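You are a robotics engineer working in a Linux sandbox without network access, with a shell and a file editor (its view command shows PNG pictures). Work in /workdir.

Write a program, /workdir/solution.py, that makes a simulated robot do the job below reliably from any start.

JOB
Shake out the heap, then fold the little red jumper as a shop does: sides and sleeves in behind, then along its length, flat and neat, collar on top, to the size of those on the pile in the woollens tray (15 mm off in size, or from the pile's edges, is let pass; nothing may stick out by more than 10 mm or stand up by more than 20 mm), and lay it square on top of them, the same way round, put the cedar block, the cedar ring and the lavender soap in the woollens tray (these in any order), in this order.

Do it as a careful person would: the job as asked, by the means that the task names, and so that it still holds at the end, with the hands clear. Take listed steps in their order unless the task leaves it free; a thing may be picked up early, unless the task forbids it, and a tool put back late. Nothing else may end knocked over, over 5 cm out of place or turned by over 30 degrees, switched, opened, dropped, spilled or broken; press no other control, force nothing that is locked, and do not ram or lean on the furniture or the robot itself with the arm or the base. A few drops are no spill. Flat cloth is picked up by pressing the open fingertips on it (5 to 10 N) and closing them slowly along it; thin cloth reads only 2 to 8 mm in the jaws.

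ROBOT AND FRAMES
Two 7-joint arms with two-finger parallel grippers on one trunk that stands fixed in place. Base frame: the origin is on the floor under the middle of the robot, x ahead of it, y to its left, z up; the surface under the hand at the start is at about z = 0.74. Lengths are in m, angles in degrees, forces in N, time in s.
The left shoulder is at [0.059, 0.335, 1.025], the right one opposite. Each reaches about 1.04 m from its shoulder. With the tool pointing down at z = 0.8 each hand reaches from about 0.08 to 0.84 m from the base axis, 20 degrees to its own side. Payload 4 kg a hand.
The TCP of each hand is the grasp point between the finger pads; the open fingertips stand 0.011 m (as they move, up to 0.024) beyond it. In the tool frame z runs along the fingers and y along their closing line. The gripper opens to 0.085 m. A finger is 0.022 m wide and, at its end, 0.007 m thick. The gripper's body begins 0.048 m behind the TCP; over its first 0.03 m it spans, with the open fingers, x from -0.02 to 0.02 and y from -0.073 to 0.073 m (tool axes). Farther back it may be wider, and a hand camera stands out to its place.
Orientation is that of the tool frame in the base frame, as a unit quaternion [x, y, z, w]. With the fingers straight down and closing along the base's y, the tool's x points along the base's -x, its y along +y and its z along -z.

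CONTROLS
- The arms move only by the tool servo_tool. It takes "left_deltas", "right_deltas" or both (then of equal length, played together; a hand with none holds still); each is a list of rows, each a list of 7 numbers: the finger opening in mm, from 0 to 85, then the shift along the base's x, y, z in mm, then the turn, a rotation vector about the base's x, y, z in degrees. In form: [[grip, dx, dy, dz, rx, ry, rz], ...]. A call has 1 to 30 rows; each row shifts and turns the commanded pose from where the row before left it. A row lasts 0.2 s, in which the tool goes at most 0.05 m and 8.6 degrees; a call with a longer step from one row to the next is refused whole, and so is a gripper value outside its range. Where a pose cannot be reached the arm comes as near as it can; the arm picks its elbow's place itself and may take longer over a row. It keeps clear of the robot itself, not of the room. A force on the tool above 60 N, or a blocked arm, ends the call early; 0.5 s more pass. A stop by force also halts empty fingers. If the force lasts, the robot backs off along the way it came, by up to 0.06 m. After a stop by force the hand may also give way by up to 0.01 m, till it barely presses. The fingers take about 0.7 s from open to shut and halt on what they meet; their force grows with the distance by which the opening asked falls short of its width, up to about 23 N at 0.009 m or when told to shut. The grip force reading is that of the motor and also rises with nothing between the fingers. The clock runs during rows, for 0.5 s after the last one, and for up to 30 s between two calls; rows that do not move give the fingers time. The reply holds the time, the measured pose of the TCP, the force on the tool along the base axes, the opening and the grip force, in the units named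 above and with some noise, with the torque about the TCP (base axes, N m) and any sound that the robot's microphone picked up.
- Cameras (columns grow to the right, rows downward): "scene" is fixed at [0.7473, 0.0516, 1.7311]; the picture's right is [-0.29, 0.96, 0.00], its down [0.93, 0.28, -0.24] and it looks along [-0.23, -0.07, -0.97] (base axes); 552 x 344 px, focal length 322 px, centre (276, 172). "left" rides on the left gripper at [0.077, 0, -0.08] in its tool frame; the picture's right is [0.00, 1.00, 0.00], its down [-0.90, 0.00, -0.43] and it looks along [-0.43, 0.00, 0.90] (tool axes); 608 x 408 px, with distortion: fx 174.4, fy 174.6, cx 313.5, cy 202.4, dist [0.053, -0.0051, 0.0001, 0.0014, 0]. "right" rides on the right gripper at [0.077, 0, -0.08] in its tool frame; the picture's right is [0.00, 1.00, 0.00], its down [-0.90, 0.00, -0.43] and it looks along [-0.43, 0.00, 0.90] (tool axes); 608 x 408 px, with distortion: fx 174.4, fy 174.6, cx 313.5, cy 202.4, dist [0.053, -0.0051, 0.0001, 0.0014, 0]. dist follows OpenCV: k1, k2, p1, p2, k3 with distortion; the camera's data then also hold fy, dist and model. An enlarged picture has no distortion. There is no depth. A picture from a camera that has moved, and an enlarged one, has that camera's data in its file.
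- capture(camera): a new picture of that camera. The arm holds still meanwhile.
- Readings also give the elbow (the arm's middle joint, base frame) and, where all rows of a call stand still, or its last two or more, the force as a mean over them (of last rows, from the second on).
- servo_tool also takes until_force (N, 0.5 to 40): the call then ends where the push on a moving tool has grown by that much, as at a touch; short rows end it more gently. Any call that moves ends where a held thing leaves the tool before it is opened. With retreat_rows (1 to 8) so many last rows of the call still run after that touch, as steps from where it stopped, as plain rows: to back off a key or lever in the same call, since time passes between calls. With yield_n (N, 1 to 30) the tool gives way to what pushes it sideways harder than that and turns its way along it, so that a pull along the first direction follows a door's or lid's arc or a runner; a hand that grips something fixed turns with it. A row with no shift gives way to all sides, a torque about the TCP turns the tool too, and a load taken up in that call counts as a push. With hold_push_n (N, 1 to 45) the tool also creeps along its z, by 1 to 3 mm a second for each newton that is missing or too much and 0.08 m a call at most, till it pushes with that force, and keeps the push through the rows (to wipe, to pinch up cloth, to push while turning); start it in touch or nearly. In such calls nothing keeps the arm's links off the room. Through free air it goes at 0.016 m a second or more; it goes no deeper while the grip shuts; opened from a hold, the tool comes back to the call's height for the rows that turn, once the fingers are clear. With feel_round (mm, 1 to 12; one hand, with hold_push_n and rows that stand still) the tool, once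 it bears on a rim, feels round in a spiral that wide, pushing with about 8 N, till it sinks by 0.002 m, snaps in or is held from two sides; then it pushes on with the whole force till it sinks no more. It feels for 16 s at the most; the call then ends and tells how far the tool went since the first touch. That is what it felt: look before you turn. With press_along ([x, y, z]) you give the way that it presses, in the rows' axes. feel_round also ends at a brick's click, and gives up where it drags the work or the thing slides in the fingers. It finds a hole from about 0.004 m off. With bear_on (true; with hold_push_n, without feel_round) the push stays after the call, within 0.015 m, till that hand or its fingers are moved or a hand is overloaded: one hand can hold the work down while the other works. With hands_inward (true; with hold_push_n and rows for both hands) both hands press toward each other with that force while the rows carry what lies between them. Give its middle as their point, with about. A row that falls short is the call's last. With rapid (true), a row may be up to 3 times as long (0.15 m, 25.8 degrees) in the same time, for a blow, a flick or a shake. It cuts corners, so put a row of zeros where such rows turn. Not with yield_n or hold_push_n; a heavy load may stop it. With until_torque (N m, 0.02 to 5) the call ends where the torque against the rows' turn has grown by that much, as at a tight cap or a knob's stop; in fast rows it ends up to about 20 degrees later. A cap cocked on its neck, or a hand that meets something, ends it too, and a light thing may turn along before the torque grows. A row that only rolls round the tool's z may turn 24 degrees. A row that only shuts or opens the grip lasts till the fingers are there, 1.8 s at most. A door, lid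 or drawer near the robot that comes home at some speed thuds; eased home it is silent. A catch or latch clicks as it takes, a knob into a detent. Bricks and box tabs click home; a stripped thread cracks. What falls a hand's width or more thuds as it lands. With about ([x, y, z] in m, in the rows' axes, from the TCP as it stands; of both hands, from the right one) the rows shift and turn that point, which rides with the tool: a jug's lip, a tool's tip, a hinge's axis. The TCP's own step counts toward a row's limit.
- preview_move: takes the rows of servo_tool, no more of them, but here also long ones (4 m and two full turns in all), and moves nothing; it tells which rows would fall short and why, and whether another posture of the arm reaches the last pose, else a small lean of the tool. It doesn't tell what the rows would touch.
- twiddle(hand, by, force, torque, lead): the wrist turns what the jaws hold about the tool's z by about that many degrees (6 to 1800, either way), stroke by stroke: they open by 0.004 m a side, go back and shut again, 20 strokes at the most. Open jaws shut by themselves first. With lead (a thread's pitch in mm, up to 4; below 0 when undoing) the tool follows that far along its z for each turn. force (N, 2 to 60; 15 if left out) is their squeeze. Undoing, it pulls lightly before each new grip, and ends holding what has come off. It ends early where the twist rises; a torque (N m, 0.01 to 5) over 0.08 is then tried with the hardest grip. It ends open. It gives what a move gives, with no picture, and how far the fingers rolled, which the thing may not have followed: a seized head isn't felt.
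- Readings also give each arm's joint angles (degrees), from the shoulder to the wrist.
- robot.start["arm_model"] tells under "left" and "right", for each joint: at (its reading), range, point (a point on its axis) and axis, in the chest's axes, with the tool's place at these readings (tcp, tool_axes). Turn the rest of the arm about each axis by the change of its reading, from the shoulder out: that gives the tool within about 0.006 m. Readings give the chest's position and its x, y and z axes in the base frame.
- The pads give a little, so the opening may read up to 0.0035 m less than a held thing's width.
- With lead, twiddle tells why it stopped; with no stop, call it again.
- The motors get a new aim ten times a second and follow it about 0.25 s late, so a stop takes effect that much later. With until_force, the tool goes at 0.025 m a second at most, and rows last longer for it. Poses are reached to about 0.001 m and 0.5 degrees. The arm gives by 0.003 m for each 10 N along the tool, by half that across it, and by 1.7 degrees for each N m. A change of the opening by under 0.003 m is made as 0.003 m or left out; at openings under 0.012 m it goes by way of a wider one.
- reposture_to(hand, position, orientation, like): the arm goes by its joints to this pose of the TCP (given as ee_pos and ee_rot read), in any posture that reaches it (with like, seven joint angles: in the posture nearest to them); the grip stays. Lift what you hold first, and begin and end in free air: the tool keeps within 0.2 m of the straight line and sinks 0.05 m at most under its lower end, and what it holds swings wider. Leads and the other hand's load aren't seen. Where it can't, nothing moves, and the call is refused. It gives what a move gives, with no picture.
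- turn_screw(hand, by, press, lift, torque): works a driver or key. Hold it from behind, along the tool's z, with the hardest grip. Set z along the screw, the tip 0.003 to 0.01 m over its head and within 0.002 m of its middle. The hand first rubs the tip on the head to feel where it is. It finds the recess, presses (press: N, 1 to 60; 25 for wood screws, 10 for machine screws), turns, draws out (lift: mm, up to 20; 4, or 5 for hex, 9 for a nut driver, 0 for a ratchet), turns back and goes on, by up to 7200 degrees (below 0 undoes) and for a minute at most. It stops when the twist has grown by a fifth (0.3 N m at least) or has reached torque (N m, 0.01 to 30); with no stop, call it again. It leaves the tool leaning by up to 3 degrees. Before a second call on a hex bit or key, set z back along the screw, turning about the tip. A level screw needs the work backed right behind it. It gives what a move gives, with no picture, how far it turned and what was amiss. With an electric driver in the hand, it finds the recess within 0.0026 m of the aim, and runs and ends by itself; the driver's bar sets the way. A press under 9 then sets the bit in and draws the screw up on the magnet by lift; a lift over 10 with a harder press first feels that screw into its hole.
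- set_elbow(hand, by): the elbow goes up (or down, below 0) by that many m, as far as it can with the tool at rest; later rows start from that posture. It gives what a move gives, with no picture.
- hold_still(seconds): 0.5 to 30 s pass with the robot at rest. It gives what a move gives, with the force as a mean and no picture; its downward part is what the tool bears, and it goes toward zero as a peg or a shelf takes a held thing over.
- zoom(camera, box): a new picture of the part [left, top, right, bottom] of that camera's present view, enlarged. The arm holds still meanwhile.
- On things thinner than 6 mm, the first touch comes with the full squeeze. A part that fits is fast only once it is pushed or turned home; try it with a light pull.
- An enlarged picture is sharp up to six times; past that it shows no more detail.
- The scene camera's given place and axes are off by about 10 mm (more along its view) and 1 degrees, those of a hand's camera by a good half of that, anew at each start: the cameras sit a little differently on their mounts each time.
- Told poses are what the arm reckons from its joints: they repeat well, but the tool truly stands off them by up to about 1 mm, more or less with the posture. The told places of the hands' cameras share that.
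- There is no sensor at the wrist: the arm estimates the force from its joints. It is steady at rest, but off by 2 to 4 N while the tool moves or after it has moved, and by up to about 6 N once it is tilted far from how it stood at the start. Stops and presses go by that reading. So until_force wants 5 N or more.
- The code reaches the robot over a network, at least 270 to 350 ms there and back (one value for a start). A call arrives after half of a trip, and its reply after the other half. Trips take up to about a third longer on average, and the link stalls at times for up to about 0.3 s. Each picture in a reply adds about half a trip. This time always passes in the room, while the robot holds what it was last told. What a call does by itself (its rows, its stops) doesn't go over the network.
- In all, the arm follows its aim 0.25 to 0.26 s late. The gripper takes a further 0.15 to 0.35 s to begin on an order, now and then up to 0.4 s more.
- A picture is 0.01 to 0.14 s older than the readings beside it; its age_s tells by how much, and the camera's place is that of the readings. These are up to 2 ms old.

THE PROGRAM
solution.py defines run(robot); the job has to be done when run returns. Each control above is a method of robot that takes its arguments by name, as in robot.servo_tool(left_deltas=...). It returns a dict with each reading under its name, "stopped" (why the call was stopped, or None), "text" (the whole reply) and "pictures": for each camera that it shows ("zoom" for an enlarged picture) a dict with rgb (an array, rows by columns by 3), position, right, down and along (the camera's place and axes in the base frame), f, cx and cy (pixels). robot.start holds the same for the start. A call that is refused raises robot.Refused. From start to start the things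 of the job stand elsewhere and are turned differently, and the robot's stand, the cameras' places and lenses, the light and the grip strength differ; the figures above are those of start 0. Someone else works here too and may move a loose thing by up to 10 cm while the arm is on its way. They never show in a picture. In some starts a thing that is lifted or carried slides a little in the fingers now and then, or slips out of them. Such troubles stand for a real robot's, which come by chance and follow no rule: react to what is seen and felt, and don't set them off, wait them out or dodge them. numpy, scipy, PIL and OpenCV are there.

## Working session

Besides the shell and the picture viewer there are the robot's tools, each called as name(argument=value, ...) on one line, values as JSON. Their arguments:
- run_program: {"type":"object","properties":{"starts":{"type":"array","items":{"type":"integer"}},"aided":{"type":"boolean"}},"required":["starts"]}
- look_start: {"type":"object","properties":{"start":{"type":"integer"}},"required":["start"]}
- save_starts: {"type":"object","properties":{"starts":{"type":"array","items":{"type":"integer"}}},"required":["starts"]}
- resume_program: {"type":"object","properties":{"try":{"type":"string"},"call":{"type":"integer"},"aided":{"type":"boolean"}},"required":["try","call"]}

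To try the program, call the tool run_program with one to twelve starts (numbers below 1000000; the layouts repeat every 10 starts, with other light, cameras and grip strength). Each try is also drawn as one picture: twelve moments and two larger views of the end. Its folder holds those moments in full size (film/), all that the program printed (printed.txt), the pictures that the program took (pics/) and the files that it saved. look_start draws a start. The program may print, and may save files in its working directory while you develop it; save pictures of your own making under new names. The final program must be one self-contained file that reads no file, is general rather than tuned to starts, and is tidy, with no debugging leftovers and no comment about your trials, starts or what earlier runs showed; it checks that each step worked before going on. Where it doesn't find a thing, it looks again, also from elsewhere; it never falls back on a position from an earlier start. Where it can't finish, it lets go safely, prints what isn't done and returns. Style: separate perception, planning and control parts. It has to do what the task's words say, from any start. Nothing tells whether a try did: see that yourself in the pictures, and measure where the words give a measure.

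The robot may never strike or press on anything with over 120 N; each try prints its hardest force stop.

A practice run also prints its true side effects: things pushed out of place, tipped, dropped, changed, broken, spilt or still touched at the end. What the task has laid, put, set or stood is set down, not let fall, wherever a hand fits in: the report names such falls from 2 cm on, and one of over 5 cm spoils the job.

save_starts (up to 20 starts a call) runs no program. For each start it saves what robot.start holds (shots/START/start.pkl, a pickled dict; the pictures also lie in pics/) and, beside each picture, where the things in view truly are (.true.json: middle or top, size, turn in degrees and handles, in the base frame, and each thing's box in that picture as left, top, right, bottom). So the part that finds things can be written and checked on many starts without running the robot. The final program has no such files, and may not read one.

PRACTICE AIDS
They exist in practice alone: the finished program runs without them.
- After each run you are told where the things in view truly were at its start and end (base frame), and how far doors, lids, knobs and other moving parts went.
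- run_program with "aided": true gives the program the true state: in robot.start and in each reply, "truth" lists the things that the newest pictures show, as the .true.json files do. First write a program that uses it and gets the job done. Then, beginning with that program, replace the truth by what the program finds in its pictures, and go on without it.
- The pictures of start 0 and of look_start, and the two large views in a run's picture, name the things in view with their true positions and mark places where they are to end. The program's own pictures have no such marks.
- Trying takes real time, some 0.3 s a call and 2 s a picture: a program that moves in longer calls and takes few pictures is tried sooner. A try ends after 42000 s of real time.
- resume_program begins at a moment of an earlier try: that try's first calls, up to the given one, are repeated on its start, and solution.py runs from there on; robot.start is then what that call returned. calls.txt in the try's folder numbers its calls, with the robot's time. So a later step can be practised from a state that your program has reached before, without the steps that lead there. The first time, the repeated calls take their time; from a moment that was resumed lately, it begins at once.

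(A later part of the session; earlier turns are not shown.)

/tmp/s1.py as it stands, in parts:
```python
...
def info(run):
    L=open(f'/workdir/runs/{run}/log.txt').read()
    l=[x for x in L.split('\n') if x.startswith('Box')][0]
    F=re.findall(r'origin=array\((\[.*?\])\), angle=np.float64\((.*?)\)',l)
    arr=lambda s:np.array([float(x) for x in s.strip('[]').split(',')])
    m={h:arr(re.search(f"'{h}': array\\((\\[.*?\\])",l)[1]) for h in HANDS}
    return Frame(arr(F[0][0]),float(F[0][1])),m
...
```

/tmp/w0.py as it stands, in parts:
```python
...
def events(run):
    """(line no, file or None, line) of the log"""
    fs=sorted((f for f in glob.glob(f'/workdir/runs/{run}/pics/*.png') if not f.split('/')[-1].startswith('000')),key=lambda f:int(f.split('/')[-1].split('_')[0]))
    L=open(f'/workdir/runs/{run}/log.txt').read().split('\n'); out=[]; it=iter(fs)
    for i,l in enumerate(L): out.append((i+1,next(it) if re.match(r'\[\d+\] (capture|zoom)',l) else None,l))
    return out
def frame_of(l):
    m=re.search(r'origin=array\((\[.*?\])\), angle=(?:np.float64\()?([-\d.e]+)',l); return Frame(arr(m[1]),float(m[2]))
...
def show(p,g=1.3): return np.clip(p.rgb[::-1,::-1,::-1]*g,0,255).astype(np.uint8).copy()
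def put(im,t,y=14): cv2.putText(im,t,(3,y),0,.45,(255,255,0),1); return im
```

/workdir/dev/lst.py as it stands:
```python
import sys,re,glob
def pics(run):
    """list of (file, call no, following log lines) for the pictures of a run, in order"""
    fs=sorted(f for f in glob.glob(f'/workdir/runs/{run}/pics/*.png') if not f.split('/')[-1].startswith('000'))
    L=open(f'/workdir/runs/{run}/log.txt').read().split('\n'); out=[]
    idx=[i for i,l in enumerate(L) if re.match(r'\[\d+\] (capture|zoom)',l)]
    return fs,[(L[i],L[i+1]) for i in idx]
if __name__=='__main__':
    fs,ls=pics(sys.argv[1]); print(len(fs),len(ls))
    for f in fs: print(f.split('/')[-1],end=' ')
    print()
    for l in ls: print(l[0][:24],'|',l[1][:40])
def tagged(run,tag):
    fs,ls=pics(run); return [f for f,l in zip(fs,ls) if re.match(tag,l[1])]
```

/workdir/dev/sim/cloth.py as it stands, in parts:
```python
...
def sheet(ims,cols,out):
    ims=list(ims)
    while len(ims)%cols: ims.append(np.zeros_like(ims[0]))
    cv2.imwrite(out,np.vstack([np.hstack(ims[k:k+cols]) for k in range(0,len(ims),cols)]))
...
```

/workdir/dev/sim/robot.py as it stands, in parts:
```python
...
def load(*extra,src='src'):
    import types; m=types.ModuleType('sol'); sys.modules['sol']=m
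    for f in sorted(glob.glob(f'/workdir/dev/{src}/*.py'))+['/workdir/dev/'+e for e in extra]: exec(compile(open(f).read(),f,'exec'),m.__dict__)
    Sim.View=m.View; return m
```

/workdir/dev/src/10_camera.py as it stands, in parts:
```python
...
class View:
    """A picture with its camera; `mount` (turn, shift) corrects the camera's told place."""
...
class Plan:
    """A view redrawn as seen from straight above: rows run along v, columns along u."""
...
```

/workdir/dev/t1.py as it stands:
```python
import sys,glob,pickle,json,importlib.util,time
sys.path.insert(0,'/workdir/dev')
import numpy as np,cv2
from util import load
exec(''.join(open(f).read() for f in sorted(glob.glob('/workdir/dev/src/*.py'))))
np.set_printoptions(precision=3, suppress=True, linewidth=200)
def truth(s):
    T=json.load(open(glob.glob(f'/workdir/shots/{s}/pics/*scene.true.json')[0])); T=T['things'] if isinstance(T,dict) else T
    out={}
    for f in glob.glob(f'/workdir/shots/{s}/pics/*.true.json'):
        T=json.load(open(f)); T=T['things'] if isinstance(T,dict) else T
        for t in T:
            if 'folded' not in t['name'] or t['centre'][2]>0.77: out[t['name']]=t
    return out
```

```bash
cd /workdir/dev; cat e8.py dry.py devwrap.py mock.py build.sh; cat /tmp/w0.py /tmp/w1.py /tmp/w2.py /tmp/w3.py /tmp/w4.py /tmp/w5.py /tmp/lg.py
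```

```text
def variant(robot):
    return VAR.get(round(robot.start['pictures']['scene']['f'],1),0)%12
mm=lambda x:np.round(1000*np.array(x)).astype(int).tolist()
def strip_info(b): return dict(sides=mm(b.sides([.02,.06,.12,.18,.24,.3])),chest=mm(b.chest),neck=mm(b.neck),ext=mm(b.cloth.extent(b.hem).T.ravel()),ang=round(b.collar.angle-b.hem.angle,1))
def packet_info(p):
    h=p.heights-PILE_TOP if len(p.heights) else np.zeros(1); b=p.bulge()
    return dict(edges=mm(p.edges.T.ravel()),ext=mm(p.extent.T.ravel()),size=mm(np.ptp(p.edges,axis=0)),ang=round(p.collar.angle-p.pile.frame.angle,1),n=len(h),h=mm(np.percentile(h,[50,90,99,100])),bulge=None if b is None else mm(p.pile.frame.local(b)),faults=p.faults())
_diff=Cloth.differs
def _diff2(s,o,xy):
    r=_diff(s,o,xy)
    if r: print('DIFFERS',xy)
    return r
Cloth.differs=_diff2
class Exp(Job):
    def see_body(s,laid):
        b=Job.see_body(s,laid); print('body',b.hem,b.neck,round(b.collar.angle,1),b.front_up,b.lies_flat(),b.shoulder_bare()); return b
    def see_strip(s,laid):
        b=Job.see_strip(s,laid); print('strip',b.hem,strip_info(b),b.faults(s.pile.size[0])); return b
    def see_strand(s):
        b=Job.see_strand(s); print('strand',b.left,b.right,b.cuff_to_cuff); return b
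    def see_packet(s):
        p=Job.see_packet(s); print('packet',s.pile.frame,packet_info(p),s.robot.truth.get('little red jumper')); return p
    def see_pile(s): Job.see_pile(s); print(s.pile,s.tray,s.arms.mount)
    def see_stowed(s):
        t=Job.see_stowed(s); print('stowed',[(x.name,x.xy) for x in t]); return t
    def pat(s,places):
        s.clear('right')
        for xy in places:
            s.arms.move(*pat_path(xy,s.pile.frame)); s.arms.look('left'); print('pat',mm(s.pile.frame.local(xy)))
        s.arms.move(Step(raised({'left':s.arms.aim['left']},0.1,85),BRISK))
    def side_view(s):
        a=s.arms; G=s.pile.frame
        a.go(Step({'left':Aim(np.r_[G.world([0.15,0.0]),0.90],tool(-90,55),85)},BRISK)); w=a.look('left'); a.look_closer('left',w,[above(p,z) for p in s.pile.corners(0.015) for z in (0.02,0.12)]); print('side')
        a.go(Step({'left':Aim(np.r_[G.world([0.15,0.0]),1.0],tool(-90,20),85)},BRISK)); s.clear('left')
    def flatten(s):
        s.see_packet(); f=Job.flatten(s); s.side_view(); return f
    def fold_jumper(s):
        global PAT_PLACES,PAT_TURN
        k=s.k
        for n in range(2):
            J=[dict(),dict(shoulder=(.094,.318),hem=(.08,.02),side_turn=(.204,.164),sleeve_turn=.39),dict(hem=(.072,.02),side_turn=(.199,.148),sleeve_shift=.045)][(k+n)%3]
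            K=[dict(),dict(top=.154,ridge=-.051),dict(inset=.03),dict(opening=72,top=.155,ridge=-.055)][(k+n)%4]
            P=(k//2+n)%4; PAT_TURN=P%2; pat_path.__defaults__=([.01,.004][P//2],40)
            PAT_PLACES=[[(0.046, -0.066), (-0.046, -0.066), (-0.046, -0.03), (0.046, -0.03)],[(.066,-.046),(.022,-.046),(-.022,-.046),(-.066,-.046)]][PAT_TURN]
            print('ROUND',n,'J',J,'K',K,'P',P); s.side_fold,s.length_fold=SideFold(**J),LengthFold(**K)
            try:
                if n==0 and k%4==3:
                    laid=s.lay_face_up(s.shake_out()); s.bare_shoulder(laid); s.see_strip(s.fold_sides(laid))
                else: print('RESULT',s.fold_once(False))
            except Setback: print('SETBACK',_tb.format_exc()); s.release()
def run(robot):
    job=Exp(robot); job.robot=robot; job.k=variant(robot); print('variant',job.k)
    print('undone',job.do())
# ---- dry run: synthetic cloth pictures, hands kept above the real heap
import inspect as _ins
_rng=np.random.default_rng(0); _n={}
def _body(r,l):
    """outline with sleeves: 't' trailing, 'n' aside, 'f' folded"""
    def half(m):
        if m=='f': return np.array([[0,0],[.08,0],[.085,.1],[.088,.22],[.085,.28],[.082,.338],[.061,.352],[.047,.369],[0,.356]])
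        sl={'t':[[.20,.25],[.16,.43],[.11,.43],[.11,.326]],'n':[[.30,.33],[.27,.37],[.17,.3],[.128,.316]]}[m]
        return np.vstack([[[0,0]],HALF_BODY[:4],sl,HALF_BODY[5:]])
    return np.vstack([half(r),half(l)[::-1]*[-1,1]])
def _draw(s,hand,P,h=.004):
    a=s.arms; p,r=a.measured(hand); cam=dict(a.robot.start['pictures'][hand]); cam.update(position=p+r.apply([.077,0,-.08]),right=r.apply([0,1,0]),down=r.apply([-.903,0,-.43]),along=r.apply([-.43,0,.903]))
    im=np.full_like(cam['rgb'],150); v=View(cam); P=np.vstack([np.linspace(a_,b,10) for a_,b in zip(P,np.roll(P,-1,0))])
    cv2.fillPoly(im,[np.clip(v.project([above(x,h) for x in P]),-3000,3000).round().astype(np.int32)],(120,40,20))
    cam['rgb']=im; return View(cam)
_R=lambda m:_rng.uniform(-m,m); _jog=lambda f:Frame(f.origin+[_R(.006),_R(.006)],f.angle+_R(3)); _S={}
def _see(s,around=Job.WORK,height=0.004,closer=True):
    s.clear('left'); s.arms.reposture('right',lookout(around)); return Cloth(_draw(s,'right',_S['P'],_S['h']),height)
def _after(name,f):
    g=globals()[name]
    def w(*a): _S['P']=f(*a); _S['h']=.004; return g(*a)
    globals()[name]=w
_S.update(P=np.array([.46,-.32])+0.08*heading(np.arange(0,360,30)).T,h=.004)
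def _strand(*a):
    _n['d']=_n.get('d',0)+1; e=(-.88 if _n['d']%2==0 else -.7)+_R(.03); x=.46+_R(.06); return np.array([[.44,-.18],[.48,-.18],[.52,-.5],[x+.02,e],[x-.02,e],[.4,-.5]])
_after('draw_path',_strand)
_TH=np.array([[0,0],[.1285,0],[.14,.1],[.25,.18],[.38,.18],[.38,.21],[0,.206]])
_after('cuff_path',lambda *a:Frame(np.array([.37+_R(.03),-.52+_R(.03)]),_R(14)).world(np.vstack([_TH,_TH[::-1]*[-1,1]])))
def _hem(h,f,goal): _n['lay']=_n.get('lay',0)+1; return _jog(goal).world(_body('t','t'))
_after('hem_path',_hem); _after('sleeve_path',lambda b,t:b.hem.world(_body('n','n')))
_sp=SideFold.path
def _sp2(s,h,b):
    r=_sp(s,h,b); _S['P']=_jog(r[1]).world(_body('f','f')); return r
SideFold.path=_sp2
_lp=LengthFold.path
def _lp2(s,h,st,pile):
    _S.update(P=Frame(pile.world([0,-.275]),pile.angle).world(np.maximum(_body('f','f'),[-1,.185])),h=.075); return _lp(s,h,st,pile)
LengthFold.path=_lp2
def front_seam(view,frame,h): return 0.03 if (_n.get('lay',0)+_n['k'])%2 else 0
def _packet(s):
    s.see_tray()
    for u in (0.0,0.09): s.arms.travel("left", Aim(above(s.pile.frame.world([u, -0.07]), 0.34), tool(s.pile.frame.angle), 85)); v=_draw(s,'left',_S['P'],.075) if u==0 else v
    return Packet([v,v],s.pile)
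Job.see_packet=_packet; Packet.bulge=lambda s:None; Job.see_cloth=_see
Cloth.differs=lambda s,o,xy:_rng.random()<.06
Arms.holds=lambda s,h:s.aim[h].grip==0
_tips_at=tips_at; DRY=0.115
def _high(xy,height,rot,opening=0): return _tips_at(xy,max(height,DRY) if xy[1]<-0.13 else height,rot,opening)
_fj=Exp.fold_jumper
def _fj2(s):
    global tips_at,_rng; _n['k']=s.k; _rng=np.random.default_rng(s.k); tips_at=_high; _fj(s); tips_at=_tips_at
Exp.fold_jumper=_fj2

# ---- development wrapper
import time as _time, builtins as _b, traceback as _tb
_LOG=open('log.txt','w')
np.set_printoptions(precision=3, suppress=True, linewidth=200)
def print(*a,**k): _b.print(*a,file=_LOG,flush=True)
class _Proxy:
    def __init__(s,r): s._r=r; s.start=r.start; s.Refused=r.Refused; s.n=0; s.truth={}; s._t(r.start); s.t0=_time.time()
    def _t(s,o):
        T=o.get('truth')
        if T:
            for t in (T['things'] if isinstance(T,dict) else T):
                if t['name'] not in s.truth or 'folded' not in t['name'] or t['centre'][2]>0.77: s.truth[t['name']]=t
    def __getattr__(s,name):
        def f(**kw):
            t=_time.time(); o=getattr(s._r,name)(**kw); s.n+=1; s._t(o)
            if name in('capture','zoom'):
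                j=s.truth.get('little red jumper') if o.get('truth') else None
                print(f"[{s.n}] {name} {kw['camera']}", *( ['T',str(j['own_corners']).replace(' ',''),j['neck'],j['lies_open'],j['top_z']] if j and name=='capture' else []))
            elif name=='preview_move': print(f"[{s.n}] preview",o['text'])
            else:
                n=len(kw.get('left_deltas') or kw.get('right_deltas') or [])
                hs=[h for h in HANDS if h+'_deltas' in kw or kw.get('hand')==h] or HANDS
                print(f"[{s.n}] {name[:5]} n{n}{'r' if kw.get('rapid') else ''} {_time.time()-t:.0f}s t={o['time_s']}",*[f"{h[0].upper()}{np.round(o[h+'_ee_pos'],3).tolist()} w{1000*o[h+'_width']:.1f} F{o[h+'_wrist_force']} q{np.round(o[h+'_joint angles']).astype(int).tolist()}".replace(', ',',') for h in hs])
                extra=[l for l in o['text'].split('\n') if l and not l.startswith(('time_s','left_','right_','chest','right joints allow','left joints allow','truth'))]
                if extra: print('     text:',' | '.join(extra)[:300])
            return o
        return f
_run=run
_play0=Arms._play
def _play1(s,poses,touching,options):
    e=_play0(s,poses,touching,options)
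    if e=='fell short': print('     SHORT',{h:(a.pos,round(norm(s._stride(a,Aim(*s.measured(h)))[1]),1)) for h,a in poses[-1].items()})
    return e
Arms._play=_play1
def run(robot):
    p=_Proxy(robot)
    try: _run(p)
    except Exception: print(_tb.format_exc()); _b.print('EXC',_tb.format_exc().strip().split('\n')[-1])
    print('real',round(_time.time()-p.t0))
import sys,os,pickle,numpy as np,cv2,importlib.util
sys.path.insert(0,'/workdir/dev')
from kin import Kin
from scipy.spatial.transform import Rotation as Rot
class Mock:
    class Refused(Exception): pass
    def __init__(s,n=0):
        s.start=pickle.load(open(f'/workdir/shots/{n}/start.pkl','rb'))
        s.K={h:Kin(s.start['arm_model'][h]) for h in('left','right')}; s.q={h:s.K[h].at.copy() for h in s.K}; s.g={h:85 for h in s.K}; s.t=0; s.awake=0
    def pose(s,h): x,R,_,_=s.K[h].fk(s.q[h]); return x,Rot.from_matrix(R)
    def out(s,**k):
        o={'stopped':None,'text':'','time_s':round(s.t,1),'pictures':{}}
        for h in s.K:
            p,r=s.pose(h); o.update({h+'_ee_pos':p.round(4).tolist(),h+'_ee_rot':r.as_quat().tolist(),h+'_width':max(s.g[h]+(10 if 12<s.g[h]<39 else 0),5)/1000,h+'_wrist_force':[0,0,0],h+'_joint angles':np.degrees(s.q[h]).round().tolist()})
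        o.update(k); return o
    def reposture_to(s,hand,position,orientation,like=None):
        q=L=np.radians(like)
        for _ in range(8): q,e=s.K[hand].ik(np.array(position),Rot.from_quat(orientation),q+0.3*(L-q))
        s.q[hand]=q; assert e<2e-3,e; s.t+=3; return s.out()
    def hold_still(s,seconds): s.t+=seconds; return s.out()
    def servo_tool(s,rapid=False,**kw):
        held=min(s.g.values())==0
        for h in s.K:
            rows=kw.get(h+'_deltas')
            if not rows: continue
            assert len(rows)<=30; p,r=s.pose(h); n=len(rows)
            for w in rows:
                k=3 if rapid else 1
                assert np.linalg.norm(w[1:4])<=50*k and np.linalg.norm(w[4:])<=8.6*k and 0<=w[0]<=85,w
                p=p+np.array(w[1:4])/1000; r=Rot.from_rotvec(w[4:],degrees=True)*r; s.g[h]=w[0]
                s.q[h],e=s.K[h].ik(p,r,s.q[h])
                if e>3e-3: print('unreach',h,p.round(3),round(e,3),np.degrees(s.q[h]).round())
        s.t+=0.85+0.2*n
        if held or min(s.g.values())==0: s.awake+=0.85+0.2*n
        return s.out()
    def cam(s,c):
        cam=dict(s.start['pictures'][c])
        if c!='scene':
            p,r=s.pose(c); cam.update(position=p+r.apply([.077,0,-.08]),right=r.apply([0,1,0]),down=r.apply([-.903,0,-.43]),along=r.apply([-.43,0,.903]))
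        cam['rgb']=np.full_like(cam['rgb'],150); return cam
    def truth(s): return [{'name':'little red jumper','own_corners':[],'neck':0,'lies_open':1,'top_z':.75}]
    def capture(s,camera): s.t+=.5; return s.out(pictures={camera:s.cam(camera)},truth=s.truth())
    def zoom(s,camera,box): s.t+=.5; return s.out(pictures={'zoom':s.cam('scene')},truth=s.truth())
if __name__=='__main__':
    os.chdir('/tmp'); sp=importlib.util.spec_from_file_location('sol','/workdir/solution.py'); sol=importlib.util.module_from_spec(sp); sys.modules['sol']=sol; sp.loader.exec_module(sol)
    sol.find_tray=lambda v:sol.Box(sol.Frame(np.array([.42,.05]),2),np.array([.27,.29]))
    sol.find_pile=lambda v,t:sol.Box(sol.Frame(np.array([.44,.02]),2),np.array([.177,.182]))
    TH={'cedar block':([.666,.179],30),'cedar ring':([.747,-.148],0),'lavender soap':([.717,-.227],100)}
    sol.find_things=lambda v,**k:[sol.Thing(n,np.array(xy),a,v.project(sol.above(xy,.0095))[0],v) for n,(xy,a) in TH.items()]
    sol.calibrate=lambda s:{}
    sol.things_in_tray=lambda v,t:[x for x in sol.find_things(v) if t.contains(x.xy)]
    pk,sd=sol.Job.pick,sol.Job.set_down
    def pick(s,h,t): s.cur=t.name; return pk(s,h,t)
    def set_down(s,p,f,*a): TH[s.cur]=(p.xy,65); return sd(s,p,f,*a)
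    sol.Job.pick,sol.Job.set_down=pick,set_down
    m=Mock(int(sys.argv[1]) if len(sys.argv)>1 else 0); sol.run(m); print('awake',m.awake,'t',m.t)
    if len(sys.argv)<3: print(open('log.txt').read())
#!/bin/bash
# usage: build.sh [experiment.py]   (with the development wrapper);  build.sh final
cd /workdir/dev
if [ "$1" = final ]; then cat src/*.py > ../solution.py; else cat src/*.py var.py $1 devwrap.py > ../solution.py; fi
import sys; sys.path.insert(0,'/workdir/dev'); sys.path.insert(0,'/tmp')
from s1 import *
arr=lambda s:np.array([float(x) for x in s.strip('[]').split(',')])
def events(run):
    """(line no, file or None, line) of the log"""
    fs=sorted((f for f in glob.glob(f'/workdir/runs/{run}/pics/*.png') if not f.split('/')[-1].startswith('000')),key=lambda f:int(f.split('/')[-1].split('_')[0]))
    L=open(f'/workdir/runs/{run}/log.txt').read().split('\n'); out=[]; it=iter(fs)
    for i,l in enumerate(L): out.append((i+1,next(it) if re.match(r'\[\d+\] (capture|zoom)',l) else None,l))
    return out
def frame_of(l):
    m=re.search(r'origin=array\((\[.*?\])\), angle=(?:np.float64\()?([-\d.e]+)',l); return Frame(arr(m[1]),float(m[2]))
def packets(run):
    """per round: list of (views, frame, line)"""
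    G,m=info(run); R=[]; zs=[]
    for i,f,l in events(run):
        if l.startswith('ROUND'): R.append([])
        if f and 'zoom' in f: zs.append(f)
        if l.startswith('packet'): R[-1].append((zs[-2:],frame_of(l),l))
    return R,m
def show(p,g=1.3): return np.clip(p.rgb[::-1,::-1,::-1]*g,0,255).astype(np.uint8).copy()
def put(im,t,y=14): cv2.putText(im,t,(3,y),0,.45,(255,255,0),1); return im
from w0 import *
ims=[]
for k in range(12):
    R,m=packets(f'015_start{k}')
    for n,r in enumerate(R):
        if not r: continue
        fs,G,l=r[min(1,len(r)-1)]; v=View(load(fs[0]),m['left'])
        im=show(Plan(v,G,(-.135,.135),(-.135,.135),.075,.0009)); c=150
        cv2.rectangle(im,(int(c-88.5/.9),int(c-91/.9)),(int(c+88.5/.9),int(c+91/.9)),(0,255,0),1)
        ims.append(put(im,f'{k}/{n}'))
sheet(ims,5,'/tmp/a.png')
from w0 import *
# usage: w2.py run a b [run a b ...]  -> top views of the zooms (all looks with ALL=1)
import os
ims=[]; A=sys.argv[1:]; step=float(os.environ.get('STEP',.0028))
for run,a,b in zip(A[::3],A[1::3],A[2::3]):
    run=run if '_' in run else '015_start'+run
    G,m=info(run); E=events(run)
    for i,f,l in E[int(a)-1:int(b)]:
        if f and ('zoom' in f or os.environ.get('ALL')):
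            h=l.split()[2]; v=View(load(f),m[h]); im=show(Plan(v,BASE,(-1.0,-.02),(.15,.87),.004,step))
            ims.append(put(im,f'{run[9:]} L{i} {h[0]} {E[i][2][:6]}'))
sheet(ims,int(os.environ.get('COLS',4)),'/tmp/a.png')
from w0 import *
import os
ims=[]; A=sys.argv[1:]; step=float(os.environ.get('STEP',.0013)); box=eval(os.environ.get('BOX','(-.66,-.08),(.15,.8)'))
for a in A:
    run,ln=a.split(':'); run=run if '_' in run else '015_start'+run
    G,m=info(run); i,f,l=events(run)[int(ln)-1]
    h=l.split()[2]; v=View(load(f),m[h]); ims.append(put(show(Plan(v,BASE,*box,.004,step)),a))
sheet(ims,int(os.environ.get('COLS',3)),'/tmp/a.png')
from w0 import *
# every hem lay: pinch widths, goal, times of later calls, resulting frame
for run in sorted(glob.glob('/workdir/runs/015_start*'),key=lambda r:int(r.split('start')[1])):
    L=open(run+'/log.txt').read().split('\n')
    for i,l in enumerate(L):
        if re.search(r'L\[0\.(33|66|65)\d*,-0\.2\d*,0\.9\d*\] w8',l) and 'R[' in l:
            w=re.findall(r' w([\d.]+)',L[i-1]); t=[re.search(r' (\d+)s',x)[1] for x in L[i:i+4] if re.search(r' (\d+)s',x)]
            b=next((x for x in L[i:i+9] if x.startswith('body')),'-').replace('np.float64','').replace('array','').replace('Frame(origin=','')
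            print(run[-2:],i+1,w,t,re.sub(r'(\.\d\d\d)\d+',r'\1',b))
from w0 import *
ims=[]
for k in range(12):
    run=f'015_start{k}'; G,m=info(run); E=events(run); s=''; n=-1; body=None; last=None
    for i,f,l in E:
        if l.startswith('ROUND'): s+=' || '; n+=1; body=None
        if re.search(r'R\[0\.45\d*,-0\.(72|92)\d*,1\.[35]',l) and last!='d':
            s+='d'+re.search(r' w([\d.]+)',l)[1]+' '; last='d'
        if l.startswith('strand'): last='s'
        if re.search(r'L\[0\.28\d*,-0\.1[56]\d*,1\.1',l): s+='CUFF '
        if l.startswith('body'): body=(E[i-2][1],l)
        if l.startswith('strip') and body:
            for (ff,ll),h in((body,.004),((E[i-2][1],l),.01)):
                v=View(load(ff),m['right']); im=show(Plan(v,frame_of(ll),(-.27,.27) if h<.01 else(-.12,.12),(-.02,.5),h,.0021))
                ims.append(im)
            ims[-2:]=[put(np.hstack(ims[-2:]),f'{k}/{n} {round(frame_of(body[1]).angle)}')]; body=None
    print(k,s)
sheet(ims,4,'/tmp/a.png')
import sys,re
L=open(f'/workdir/runs/{sys.argv[1]}/log.txt').read().split('\n')
a,b=int(sys.argv[2]),int(sys.argv[3])
for i in range(a-1,min(b,len(L))):
    l=re.sub(r' q\[.*?\]','',L[i]).replace('np.float64','').replace('array','')
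    if re.match(r'\[\d+\] (zoom|repos)',l): continue
    if len(sys.argv)<5: l=re.sub(r' T \[\[.*','',l)
    print(i+1,l[:230])
```

```bash
cd /tmp; cat > w6.py <<'EOF'
from w0 import *
ims=[]
want=[a.split('/') for a in sys.argv[1:]]
for k,nn in want:
    run=f'015_start{k}'; G,m=info(run); E=events(run); n=-1; body=None
    for i,f,l in E:
        if l.startswith('ROUND'): n+=1; body=None
        if l.startswith('body'): body=(E[i-2][1],l)
        if l.startswith('strip') and body:
            if n==int(nn):
                two=[]
                for (ff,ll),h in((body,.004),((E[i-2][1],l),.01)):
                    v=View(load(ff),m['right']); two.append(show(Plan(v,frame_of(ll),(-.25,.25) if h<.01 else(-.12,.12),(-.02,.5),h,.0011),1.5))
                ims.append(put(np.hstack(two),f'{k}/{n} {round(frame_of(body[1]).angle)}'))
            body=None
sheet(ims,2,'/tmp/a.png')
EOF
OMP_NUM_THREADS=1 python3 w6.py 6/1 10/1 11/0 5/1 8/1 2/0
```

```text
(no output)
```

View /tmp/a.png

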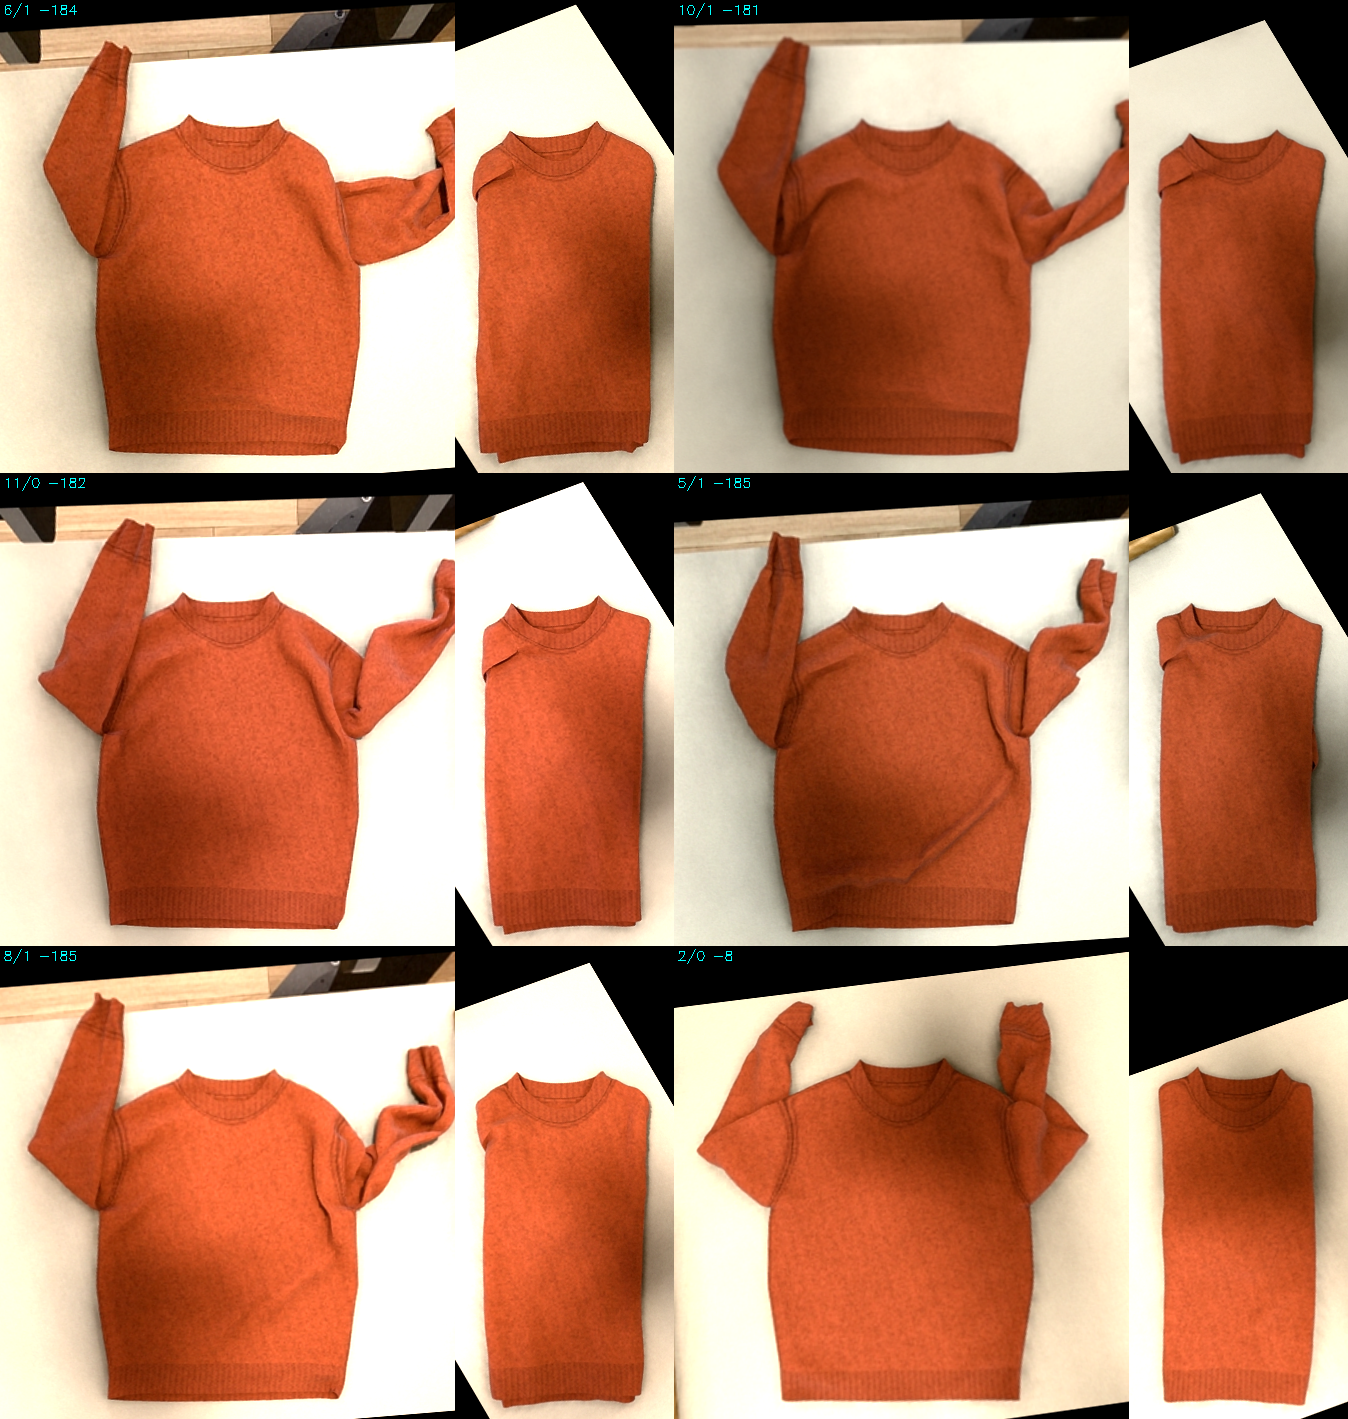

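```bash
cd /tmp; grep -H -E "^(ROUND|strip)" /workdir/runs/015_start*/log.txt | sed -e 's/.workdir.runs.015_//' -e 's/.log.txt//' -e 's/np.float64//g' -e 's/Frame(origin=array//' | awk '!(/strip/ && prev==$1){print} {prev=$1}' | cut -c1-260
```

```text
start0:ROUND 0 J {} K {} P 0
start0:strip ([ 0.384, -0.543]), angle=(59.720645126357745)) {'sides': [[74, 78, 82, 84, 84, 88], [80, 81, 81, 82, 85, 91]], 'chest': [85, 85], 'neck': [-8, 350], 'ext': [-92, 87, -1, 361], 'ang': (-2.9)} []
start0:ROUND 1 J {'shoulder': (0.094, 0.318), 'hem': (0.08, 0.02), 'side_turn': (0.204, 0.164), 'sleeve_turn': 0.39} K {'top': 0.154, 'ridge': -0.051} P 1
start0:strip ([ 0.312, -0.248]), angle=(-21.39210174281489)) {'sides': [[87, 89, 89, 91, 90, 96], [84, 87, 91, 91, 90, 91]], 'chest': [90, 91], 'neck': [2, 352], 'ext': [-92, 99, -5, 363], 'ang': (-1.5)} []
start1:ROUND 0 J {'shoulder': (0.094, 0.318), 'hem': (0.08, 0.02), 'side_turn': (0.204, 0.164), 'sleeve_turn': 0.39} K {'top': 0.154, 'ridge': -0.051} P 0
start1:strip ([ 0.38 , -0.542]), angle=(58.26584698303057)) {'sides': [[86, 88, 89, 88, 89, 93], [90, 88, 87, 89, 88, 95]], 'chest': [90, 90], 'neck': [4, 347], 'ext': [-96, 92, -10, 358], 'ang': (0.9)} []
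start1:ROUND 1 J {'hem': (0.072, 0.02), 'side_turn': (0.199, 0.148), 'sleeve_shift': 0.045} K {'inset': 0.03} P 1
start1:strip ([ 0.379, -0.542]), angle=(57.75467387281651)) {'sides': [[76, 80, 84, 85, 85, 88], [82, 81, 82, 84, 84, 89]], 'chest': [86, 85], 'neck': [7, 350], 'ext': [-93, 87, -9, 365], 'ang': (5.9)} []
start10:ROUND 0 J {'shoulder': (0.094, 0.318), 'hem': (0.08, 0.02), 'side_turn': (0.204, 0.164), 'sleeve_turn': 0.39} K {'inset': 0.03} P 1
start10:strip ([ 0.375, -0.548]), angle=(56.94785852404363)) {'sides': [[105, 92, 83, 85, 88, 93], [91, 85, 85, 94, 86, 91]], 'chest': [90, 88], 'neck': [3, 342], 'ext': [-102, 103, -2, 356], 'ang': (2.7)} ['something sticks out of the strip']
start10:ROUND 1 J {'hem': (0.072, 0.02), 'side_turn': (0.199, 0.148), 'sleeve_shift': 0.045} K {'opening': 72, 'top': 0.155, 'ridge': -0.055} P 2
start10:strip ([ 0.386, -0.539]), angle=(59.32205883137323)) {'sides': [[75, 81, 84, 86, 86, 88], [79, 82, 83, 84, 83, 92]], 'chest': [86, 85], 'neck': [5, 341], 'ext': [-93, 87, -7, 354], 'ang': (5.1)} ['the strip is rucked up']
start11:ROUND 0 J {'hem': (0.072, 0.02), 'side_turn': (0.199, 0.148), 'sleeve_shift': 0.045} K {'opening': 72, 'top': 0.155, 'ridge': -0.055} P 1
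start11:strip ([ 0.379, -0.541]), angle=(57.612807187495434)) {'sides': [[79, 83, 86, 87, 87, 89], [84, 83, 84, 86, 87, 90]], 'chest': [87, 87], 'neck': [10, 344], 'ext': [-93, 89, -7, 360], 'ang': (7.9)} ['the strip is rucked up']
start11:ROUND 1 J {} K {} P 2
start2:ROUND 0 J {'hem': (0.072, 0.02), 'side_turn': (0.199, 0.148), 'sleeve_shift': 0.045} K {'inset': 0.03} P 1
start2:strip ([ 0.31 , -0.251]), angle=(-20.31005489427149)) {'sides': [[82, 83, 81, 84, 82, 85], [76, 81, 84, 85, 82, 82]], 'chest': [83, 83], 'neck': [0, 352], 'ext': [-84, 86, -3, 363], 'ang': (-2.0)} []
start2:ROUND 1 J {} K {'opening': 72, 'top': 0.155, 'ridge': -0.055} P 2
start2:strip ([ 0.309, -0.252]), angle=(-20.50557963020946)) {'sides': [[83, 83, 85, 86, 88, 96], [75, 81, 86, 88, 89, 89]], 'chest': [89, 89], 'neck': [0, 354], 'ext': [-89, 95, -3, 365], 'ang': (-1.5)} []
start3:ROUND 0 J {} K {'opening': 72, 'top': 0.155, 'ridge': -0.055} P 1
start3:ROUND 1 J {'shoulder': (0.094, 0.318), 'hem': (0.08, 0.02), 'side_turn': (0.204, 0.164), 'sleeve_turn': 0.39} K {} P 2
start3:strip ([ 0.381, -0.545]), angle=(58.783217033005705)) {'sides': [[85, 87, 88, 87, 88, 90], [88, 88, 86, 88, 88, 91]], 'chest': [88, 89], 'neck': [11, 347], 'ext': [-92, 90, -7, 359], 'ang': (5.0)} []
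start4:ROUND 0 J {'shoulder': (0.094, 0.318), 'hem': (0.08, 0.02), 'side_turn': (0.204, 0.164), 'sleeve_turn': 0.39} K {} P 2
start4:ROUND 1 J {'hem': (0.072, 0.02), 'side_turn': (0.199, 0.148), 'sleeve_shift': 0.045} K {'top': 0.154, 'ridge': -0.051} P 3
start4:strip ([ 0.377, -0.544]), angle=(57.980251030509805)) {'sides': [[75, 80, 83, 83, 83, 85], [83, 83, 80, 83, 82, 87]], 'chest': [83, 82], 'neck': [2, 349], 'ext': [-90, 84, -6, 361], 'ang': (2.6)} []
start5:ROUND 0 J {'hem': (0.072, 0.02), 'side_turn': (0.199, 0.148), 'sleeve_shift': 0.045} K {'top': 0.154, 'ridge': -0.051} P 2
start5:strip ([ 0.312, -0.253]), angle=(-20.274984904190077)) {'sides': [[82, 82, 82, 82, 83, 89], [72, 79, 85, 87, 84, 83]], 'chest': [85, 84], 'neck': [-1, 350], 'ext': [-86, 90, -5, 361], 'ang': (-0.8)} []
start5:ROUND 1 J {} K {'inset': 0.03} P 3
start5:strip ([ 0.38 , -0.541]), angle=(57.89844825805866)) {'sides': [[81, 82, 86, 85, 84, 86], [86, 85, 80, 88, 83, 89]], 'chest': [85, 85], 'neck': [6, 344], 'ext': [-90, 88, -5, 358], 'ang': (3.7)} []
start6:ROUND 0 J {} K {'inset': 0.03} P 3
start6:ROUND 1 J {'shoulder': (0.094, 0.318), 'hem': (0.08, 0.02), 'side_turn': (0.204, 0.164), 'sleeve_turn': 0.39} K {'opening': 72, 'top': 0.155, 'ridge': -0.055} P 0
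start6:strip ([ 0.382, -0.539]), angle=(57.226925478424384)) {'sides': [[94, 94, 95, 94, 94, 100], [92, 95, 95, 95, 95, 98]], 'chest': [96, 95], 'neck': [11, 347], 'ext': [-98, 99, -7, 362], 'ang': (7.0)} ["the strip's width is off"]
start7:ROUND 0 J {'shoulder': (0.094, 0.318), 'hem': (0.08, 0.02), 'side_turn': (0.204, 0.164), 'sleeve_turn': 0.39} K {'opening': 72, 'top': 0.155, 'ridge': -0.055} P 3
start7:strip ([ 0.311, -0.251]), angle=(-21.138930844878182)) {'sides': [[83, 85, 84, 84, 89, 92], [76, 82, 89, 83, 89, 90]], 'chest': [90, 90], 'neck': [2, 348], 'ext': [-89, 94, -3, 360], 'ang': (-2.9)} []
start7:ROUND 1 J {'hem': (0.072, 0.02), 'side_turn': (0.199, 0.148), 'sleeve_shift': 0.045} K {} P 0
start8:ROUND 0 J {'hem': (0.072, 0.02), 'side_turn': (0.199, 0.148), 'sleeve_shift': 0.045} K {} P 0
start8:strip ([ 0.303, -0.253]), angle=(-19.931515770820443)) {'sides': [[82, 82, 81, 83, 84, 90], [73, 78, 83, 87, 86, 85]], 'chest': [86, 85], 'neck': [4, 352], 'ext': [-86, 94, -2, 365], 'ang': (1.8)} []
start8:ROUND 1 J {} K {'top': 0.154, 'ridge': -0.051} P 1
start8:strip ([ 0.385, -0.539]), angle=(58.482366353654)) {'sides': [[81, 85, 88, 89, 88, 95], [85, 87, 85, 88, 90, 91]], 'chest': [87, 90], 'neck': [7, 347], 'ext': [-92, 95, -6, 357], 'ang': (1.8)} []
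start9:ROUND 0 J {} K {'top': 0.154, 'ridge': -0.051} P 0
start9:strip ([ 0.379, -0.541]), angle=(57.78315462521693)) {'sides': [[83, 85, 86, 85, 87, 91], [88, 86, 83, 85, 86, 92]], 'chest': [88, 88], 'neck': [9, 345], 'ext': [-93, 92, -6, 358], 'ang': (4.4)} []
start9:ROUND 1 J {'shoulder': (0.094, 0.318), 'hem': (0.08, 0.02), 'side_turn': (0.204, 0.164), 'sleeve_turn': 0.39} K {'inset': 0.03} P 1
```

```bash
cd /tmp; cat s1.py; python3 lg.py 015_start6 60 135
```

```text
exec(open('/workdir/dev/t1.py').read())
from lst import *; from tops import sheet
import re
def info(run):
    L=open(f'/workdir/runs/{run}/log.txt').read()
    l=[x for x in L.split('\n') if x.startswith('Box')][0]
    F=re.findall(r'origin=array\((\[.*?\])\), angle=np.float64\((.*?)\)',l)
    arr=lambda s:np.array([float(x) for x in s.strip('[]').split(',')])
    m={h:arr(re.search(f"'{h}': array\\((\\[.*?\\])",l)[1]) for h in HANDS}
    return Frame(arr(F[0][0]),float(F[0][1])),m
def detail(p):
    g=np.log(p.rgb[...,0]+4); d=cv2.GaussianBlur(g,(0,0),0.7)-cv2.GaussianBlur(g,(0,0),3)
    return d
def relief(va,vb,G):
    hs=np.arange(0.05,0.115,0.001); sc=[]
    for h in hs:
        a,b=(detail(Plan(v,G,(-.11,.11),(-.11,.11),h,.001)) for v in(va,vb))
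        bl=lambda x:cv2.GaussianBlur(x,(0,0),4)
        sc.append(bl(a*b)/np.sqrt(bl(a*a)*bl(b*b)+1e-12))
    sc=np.array(sc); return hs[sc.argmax(0)],sc.max(0)
if __name__=='__main__':
    ims=[]
    for k in range(12):
        run=f'013_start{k}'; fs,ls=pics(run); G,m=info(run)
        i=[i for i,l in enumerate(ls) if l[1].startswith('final')][0]
        va,vb=View(load(fs[i]),m['left']),View(load(fs[i+2]),m['left'])
        H,S=relief(va,vb,G)
        p=Plan(va,G,(-.11,.11),(-.11,.11),.08,.001)
        im=cv2.applyColorMap(np.clip((H-.05)/.06*255,0,255).astype(np.uint8),cv2.COLORMAP_JET); im[S<.45]=0
        ims+=[np.clip(p.rgb[::-1,::-1,::-1]*1.3,0,255).astype(np.uint8),im[::-1,::-1]]
        print(k,va.rgb.shape,va.focal,vb.focal,np.median(S[60:160,60:160]).round(2),np.median(H[60:160,60:160]))
    sheet(ims,8,'/tmp/b.png')
60 [55] capture right
61 [56] servo n12 100s t=126.8 R[0.484,-0.505,0.764] w5.1 F[-5.0,0.9,8.5]
62 [57] servo n8r 133s t=129.2 R[0.462,-0.822,1.353] w4.7 F[1.1,-1.5,-4.4]
63 [58] servo n8r 120s t=131.8 R[0.453,-0.927,1.517] w4.7 F[0.8,0.2,-4.4]
64 [59] servo n8r 110s t=134.5 R[0.456,-0.508,1.102] w4.7 F[-0.4,0.0,-3.8]
65 [60] servo n7r 114s t=137.7 R[0.457,-0.194,0.791] w70.5 F[-2.2,0.1,-0.6]
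66 [61] servo n7 25s t=140.4 R[0.457,-0.194,0.922] w85.1 F[-0.4,1.3,-0.2]
68 [63] capture right
70 strand End(xy=([ 0.459, -0.196]), angle=63.49210153130681) End(xy=([ 0.43 , -0.879]), angle=-68.08165970472419) True
71 [65] capture right
73 strand End(xy=([ 0.459, -0.196]), angle=63.385350331375555) End(xy=([ 0.43 , -0.879]), angle=-67.9674169470734) True
74 [67] servo n6r 10s t=153.8 L[0.461,-0.193,0.854] w69.5 F[-0.3,-1.0,0.0] R[0.429,-0.879,0.852] w69.5 F[0.5,-0.3,-0.3]
75 [68] capture left
76 [69] capture right
77 [70] servo n12 138s t=159.4 L[0.46,-0.193,0.766] w7.6 F[-3.9,-0.9,5.4] R[0.429,-0.878,0.764] w4.7 F[-3.1,1.5,2.8]
78 [71] servo n10r 308s t=162.9 L[0.392,-0.16,1.175] w7.2 F[-1.1,-1.7,-2.0] R[0.391,-0.858,1.176] w4.0 F[-0.6,1.7,-1.3]
79 [72] servo n10r 231s t=166.5 L[0.282,-0.16,1.15] w7.2 F[-2.2,-1.7,-0.6] R[0.282,-0.86,1.15] w4.0 F[-1.1,1.0,-1.0]
80 [73] servo n10 228s t=170.1 L[0.592,-0.156,0.859] w7.2 F[-2.1,-1.1,-0.9] R[0.589,-0.862,0.859] w4.0 F[-0.3,1.0,-0.4]
81 [74] servo n10 141s t=175.0 L[0.647,-0.156,0.926] w84.7 F[0.0,-1.0,-0.8] R[0.644,-0.861,0.926] w84.7 F[-0.4,0.1,-0.1]
82 [75] servo n5r 7s t=177.9 L[0.401,0.3,1.049] w84.7 F[-0.6,-1.7,0.5]
85 [78] capture right
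87 strand End(xy=([ 0.666, -0.124]), angle=69.6886690671146) End(xy=([ 0.657, -0.859]), angle=-68.56116147631492) True
89 [81] capture right
91 [83] servo n7r 9s t=196.9 L[0.429,-0.369,0.862] w31.9 F[-0.9,-1.0,-0.6] R[0.425,-0.599,0.862] w32.5 F[-1.5,0.5,-1.2]
92 [84] capture left
93 [85] capture right
94 [86] servo n11 105s t=202.2 L[0.431,-0.371,0.768] w2.9 F[-0.9,-1.4,4.2] R[0.427,-0.598,0.767] w1.5 F[0.3,-2.7,8.6]
95 [87] servo n11r 110s t=205.3 L[0.458,-0.265,1.196] w2.5 F[-1.1,-1.3,-2.9] R[0.426,-0.509,1.197] w1.5 F[-1.3,0.3,-0.3]
96 [88] servo n10r 81s t=208.9 L[0.756,-0.258,1.194] w2.5 F[0.2,-2.2,-2.0] R[0.727,-0.506,1.2] w1.5 F[-0.6,1.3,0.4]
97 [89] servo n10r 109s t=212.6 L[0.412,-0.217,0.848] w2.5 F[-1.8,-1.1,-0.6] R[0.38,-0.459,0.849] w1.5 F[-0.3,2.1,-0.8]
98 [90] servo n10r 146s t=217.3 L[0.334,-0.208,0.908] w85.1 F[-1.1,-0.1,0.3] R[0.302,-0.448,0.909] w85.1 F[-1.7,1.8,-0.7]
99 [91] servo n5r 25s t=220.0 L[0.4,0.298,1.05] w85.1 F[-2.3,-1.2,0.6]
102 [94] capture right
104 SETBACK Traceback (most recent call last):
105   File "solution.py", line 1672, in fold_jumper
106     else: print('RESULT',s.fold_once(False))
107                          ~~~~~~~~~~~^^^^^^^
108   File "solution.py", line 1487, in fold_once
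109     laid = self.lay_face_up(self.shake_out())
110   File "solution.py", line 1438, in lay_face_up
111     body, laid = self.see_body(goal), goal
112                  ~~~~~~~~~~~~~^^^^^^
113   File "solution.py", line 1639, in see_body
114     b=Job.see_body(s,laid); print('body',b.hem,b.neck,round(b.collar.angle,1),b.front_up,b.lies_flat(),b.shoulder_bare()); return b
115   File "solution.py", line 1317, in see_body
116     return Body(self.see_hem(laid))
117                 ~~~~~~~~~~~~^^^^^^
118   File "solution.py", line 1313, in see_hem
119     raise Setback("the hem doesn't show")
120 <run_path>.Setback: the hem doesn't show
121 
122 ROUND 1 J {'shoulder': (0.094, 0.318), 'hem': (0.08, 0.02), 'side_turn': (0.204, 0.164), 'sleeve_turn': 0.39} K {'opening': 72, 'top': 0.155, 'ridge': -0.055} P 0
124 [97] capture right
125 [98] servo n5r 5s t=234.3 R[0.426,-0.388,0.848] w85.1 F[-0.8,1.7,-0.6]
126 [99] servo n3 3s t=235.7 R[0.426,-0.388,0.785] w85.1 F[-0.1,1.0,0.0]
127 [100] servo n1 5s t=237.8 R[0.426,-0.388,0.786] w0.0 F[0.0,0.8,0.1]
128 [101] servo n8 8s t=241.3 R[0.425,-0.388,0.917] w85.1 F[-0.8,0.4,-0.8]
130 [103] capture right
131 [104] servo n5r 6s t=247.8 R[0.425,-0.388,0.849] w85.1 F[0.5,1.1,0.9]
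132 [105] servo n3 3s t=249.3 R[0.426,-0.388,0.772] w85.1 F[-0.4,0.8,0.0]
133 [106] servo n1 31s t=251.8 R[0.425,-0.388,0.772] w0.0 F[-0.8,0.8,-0.6]
134 [107] servo n8 19s t=255.3 R[0.425,-0.388,0.902] w85.1 F[-0.6,0.8,-0.9]
```

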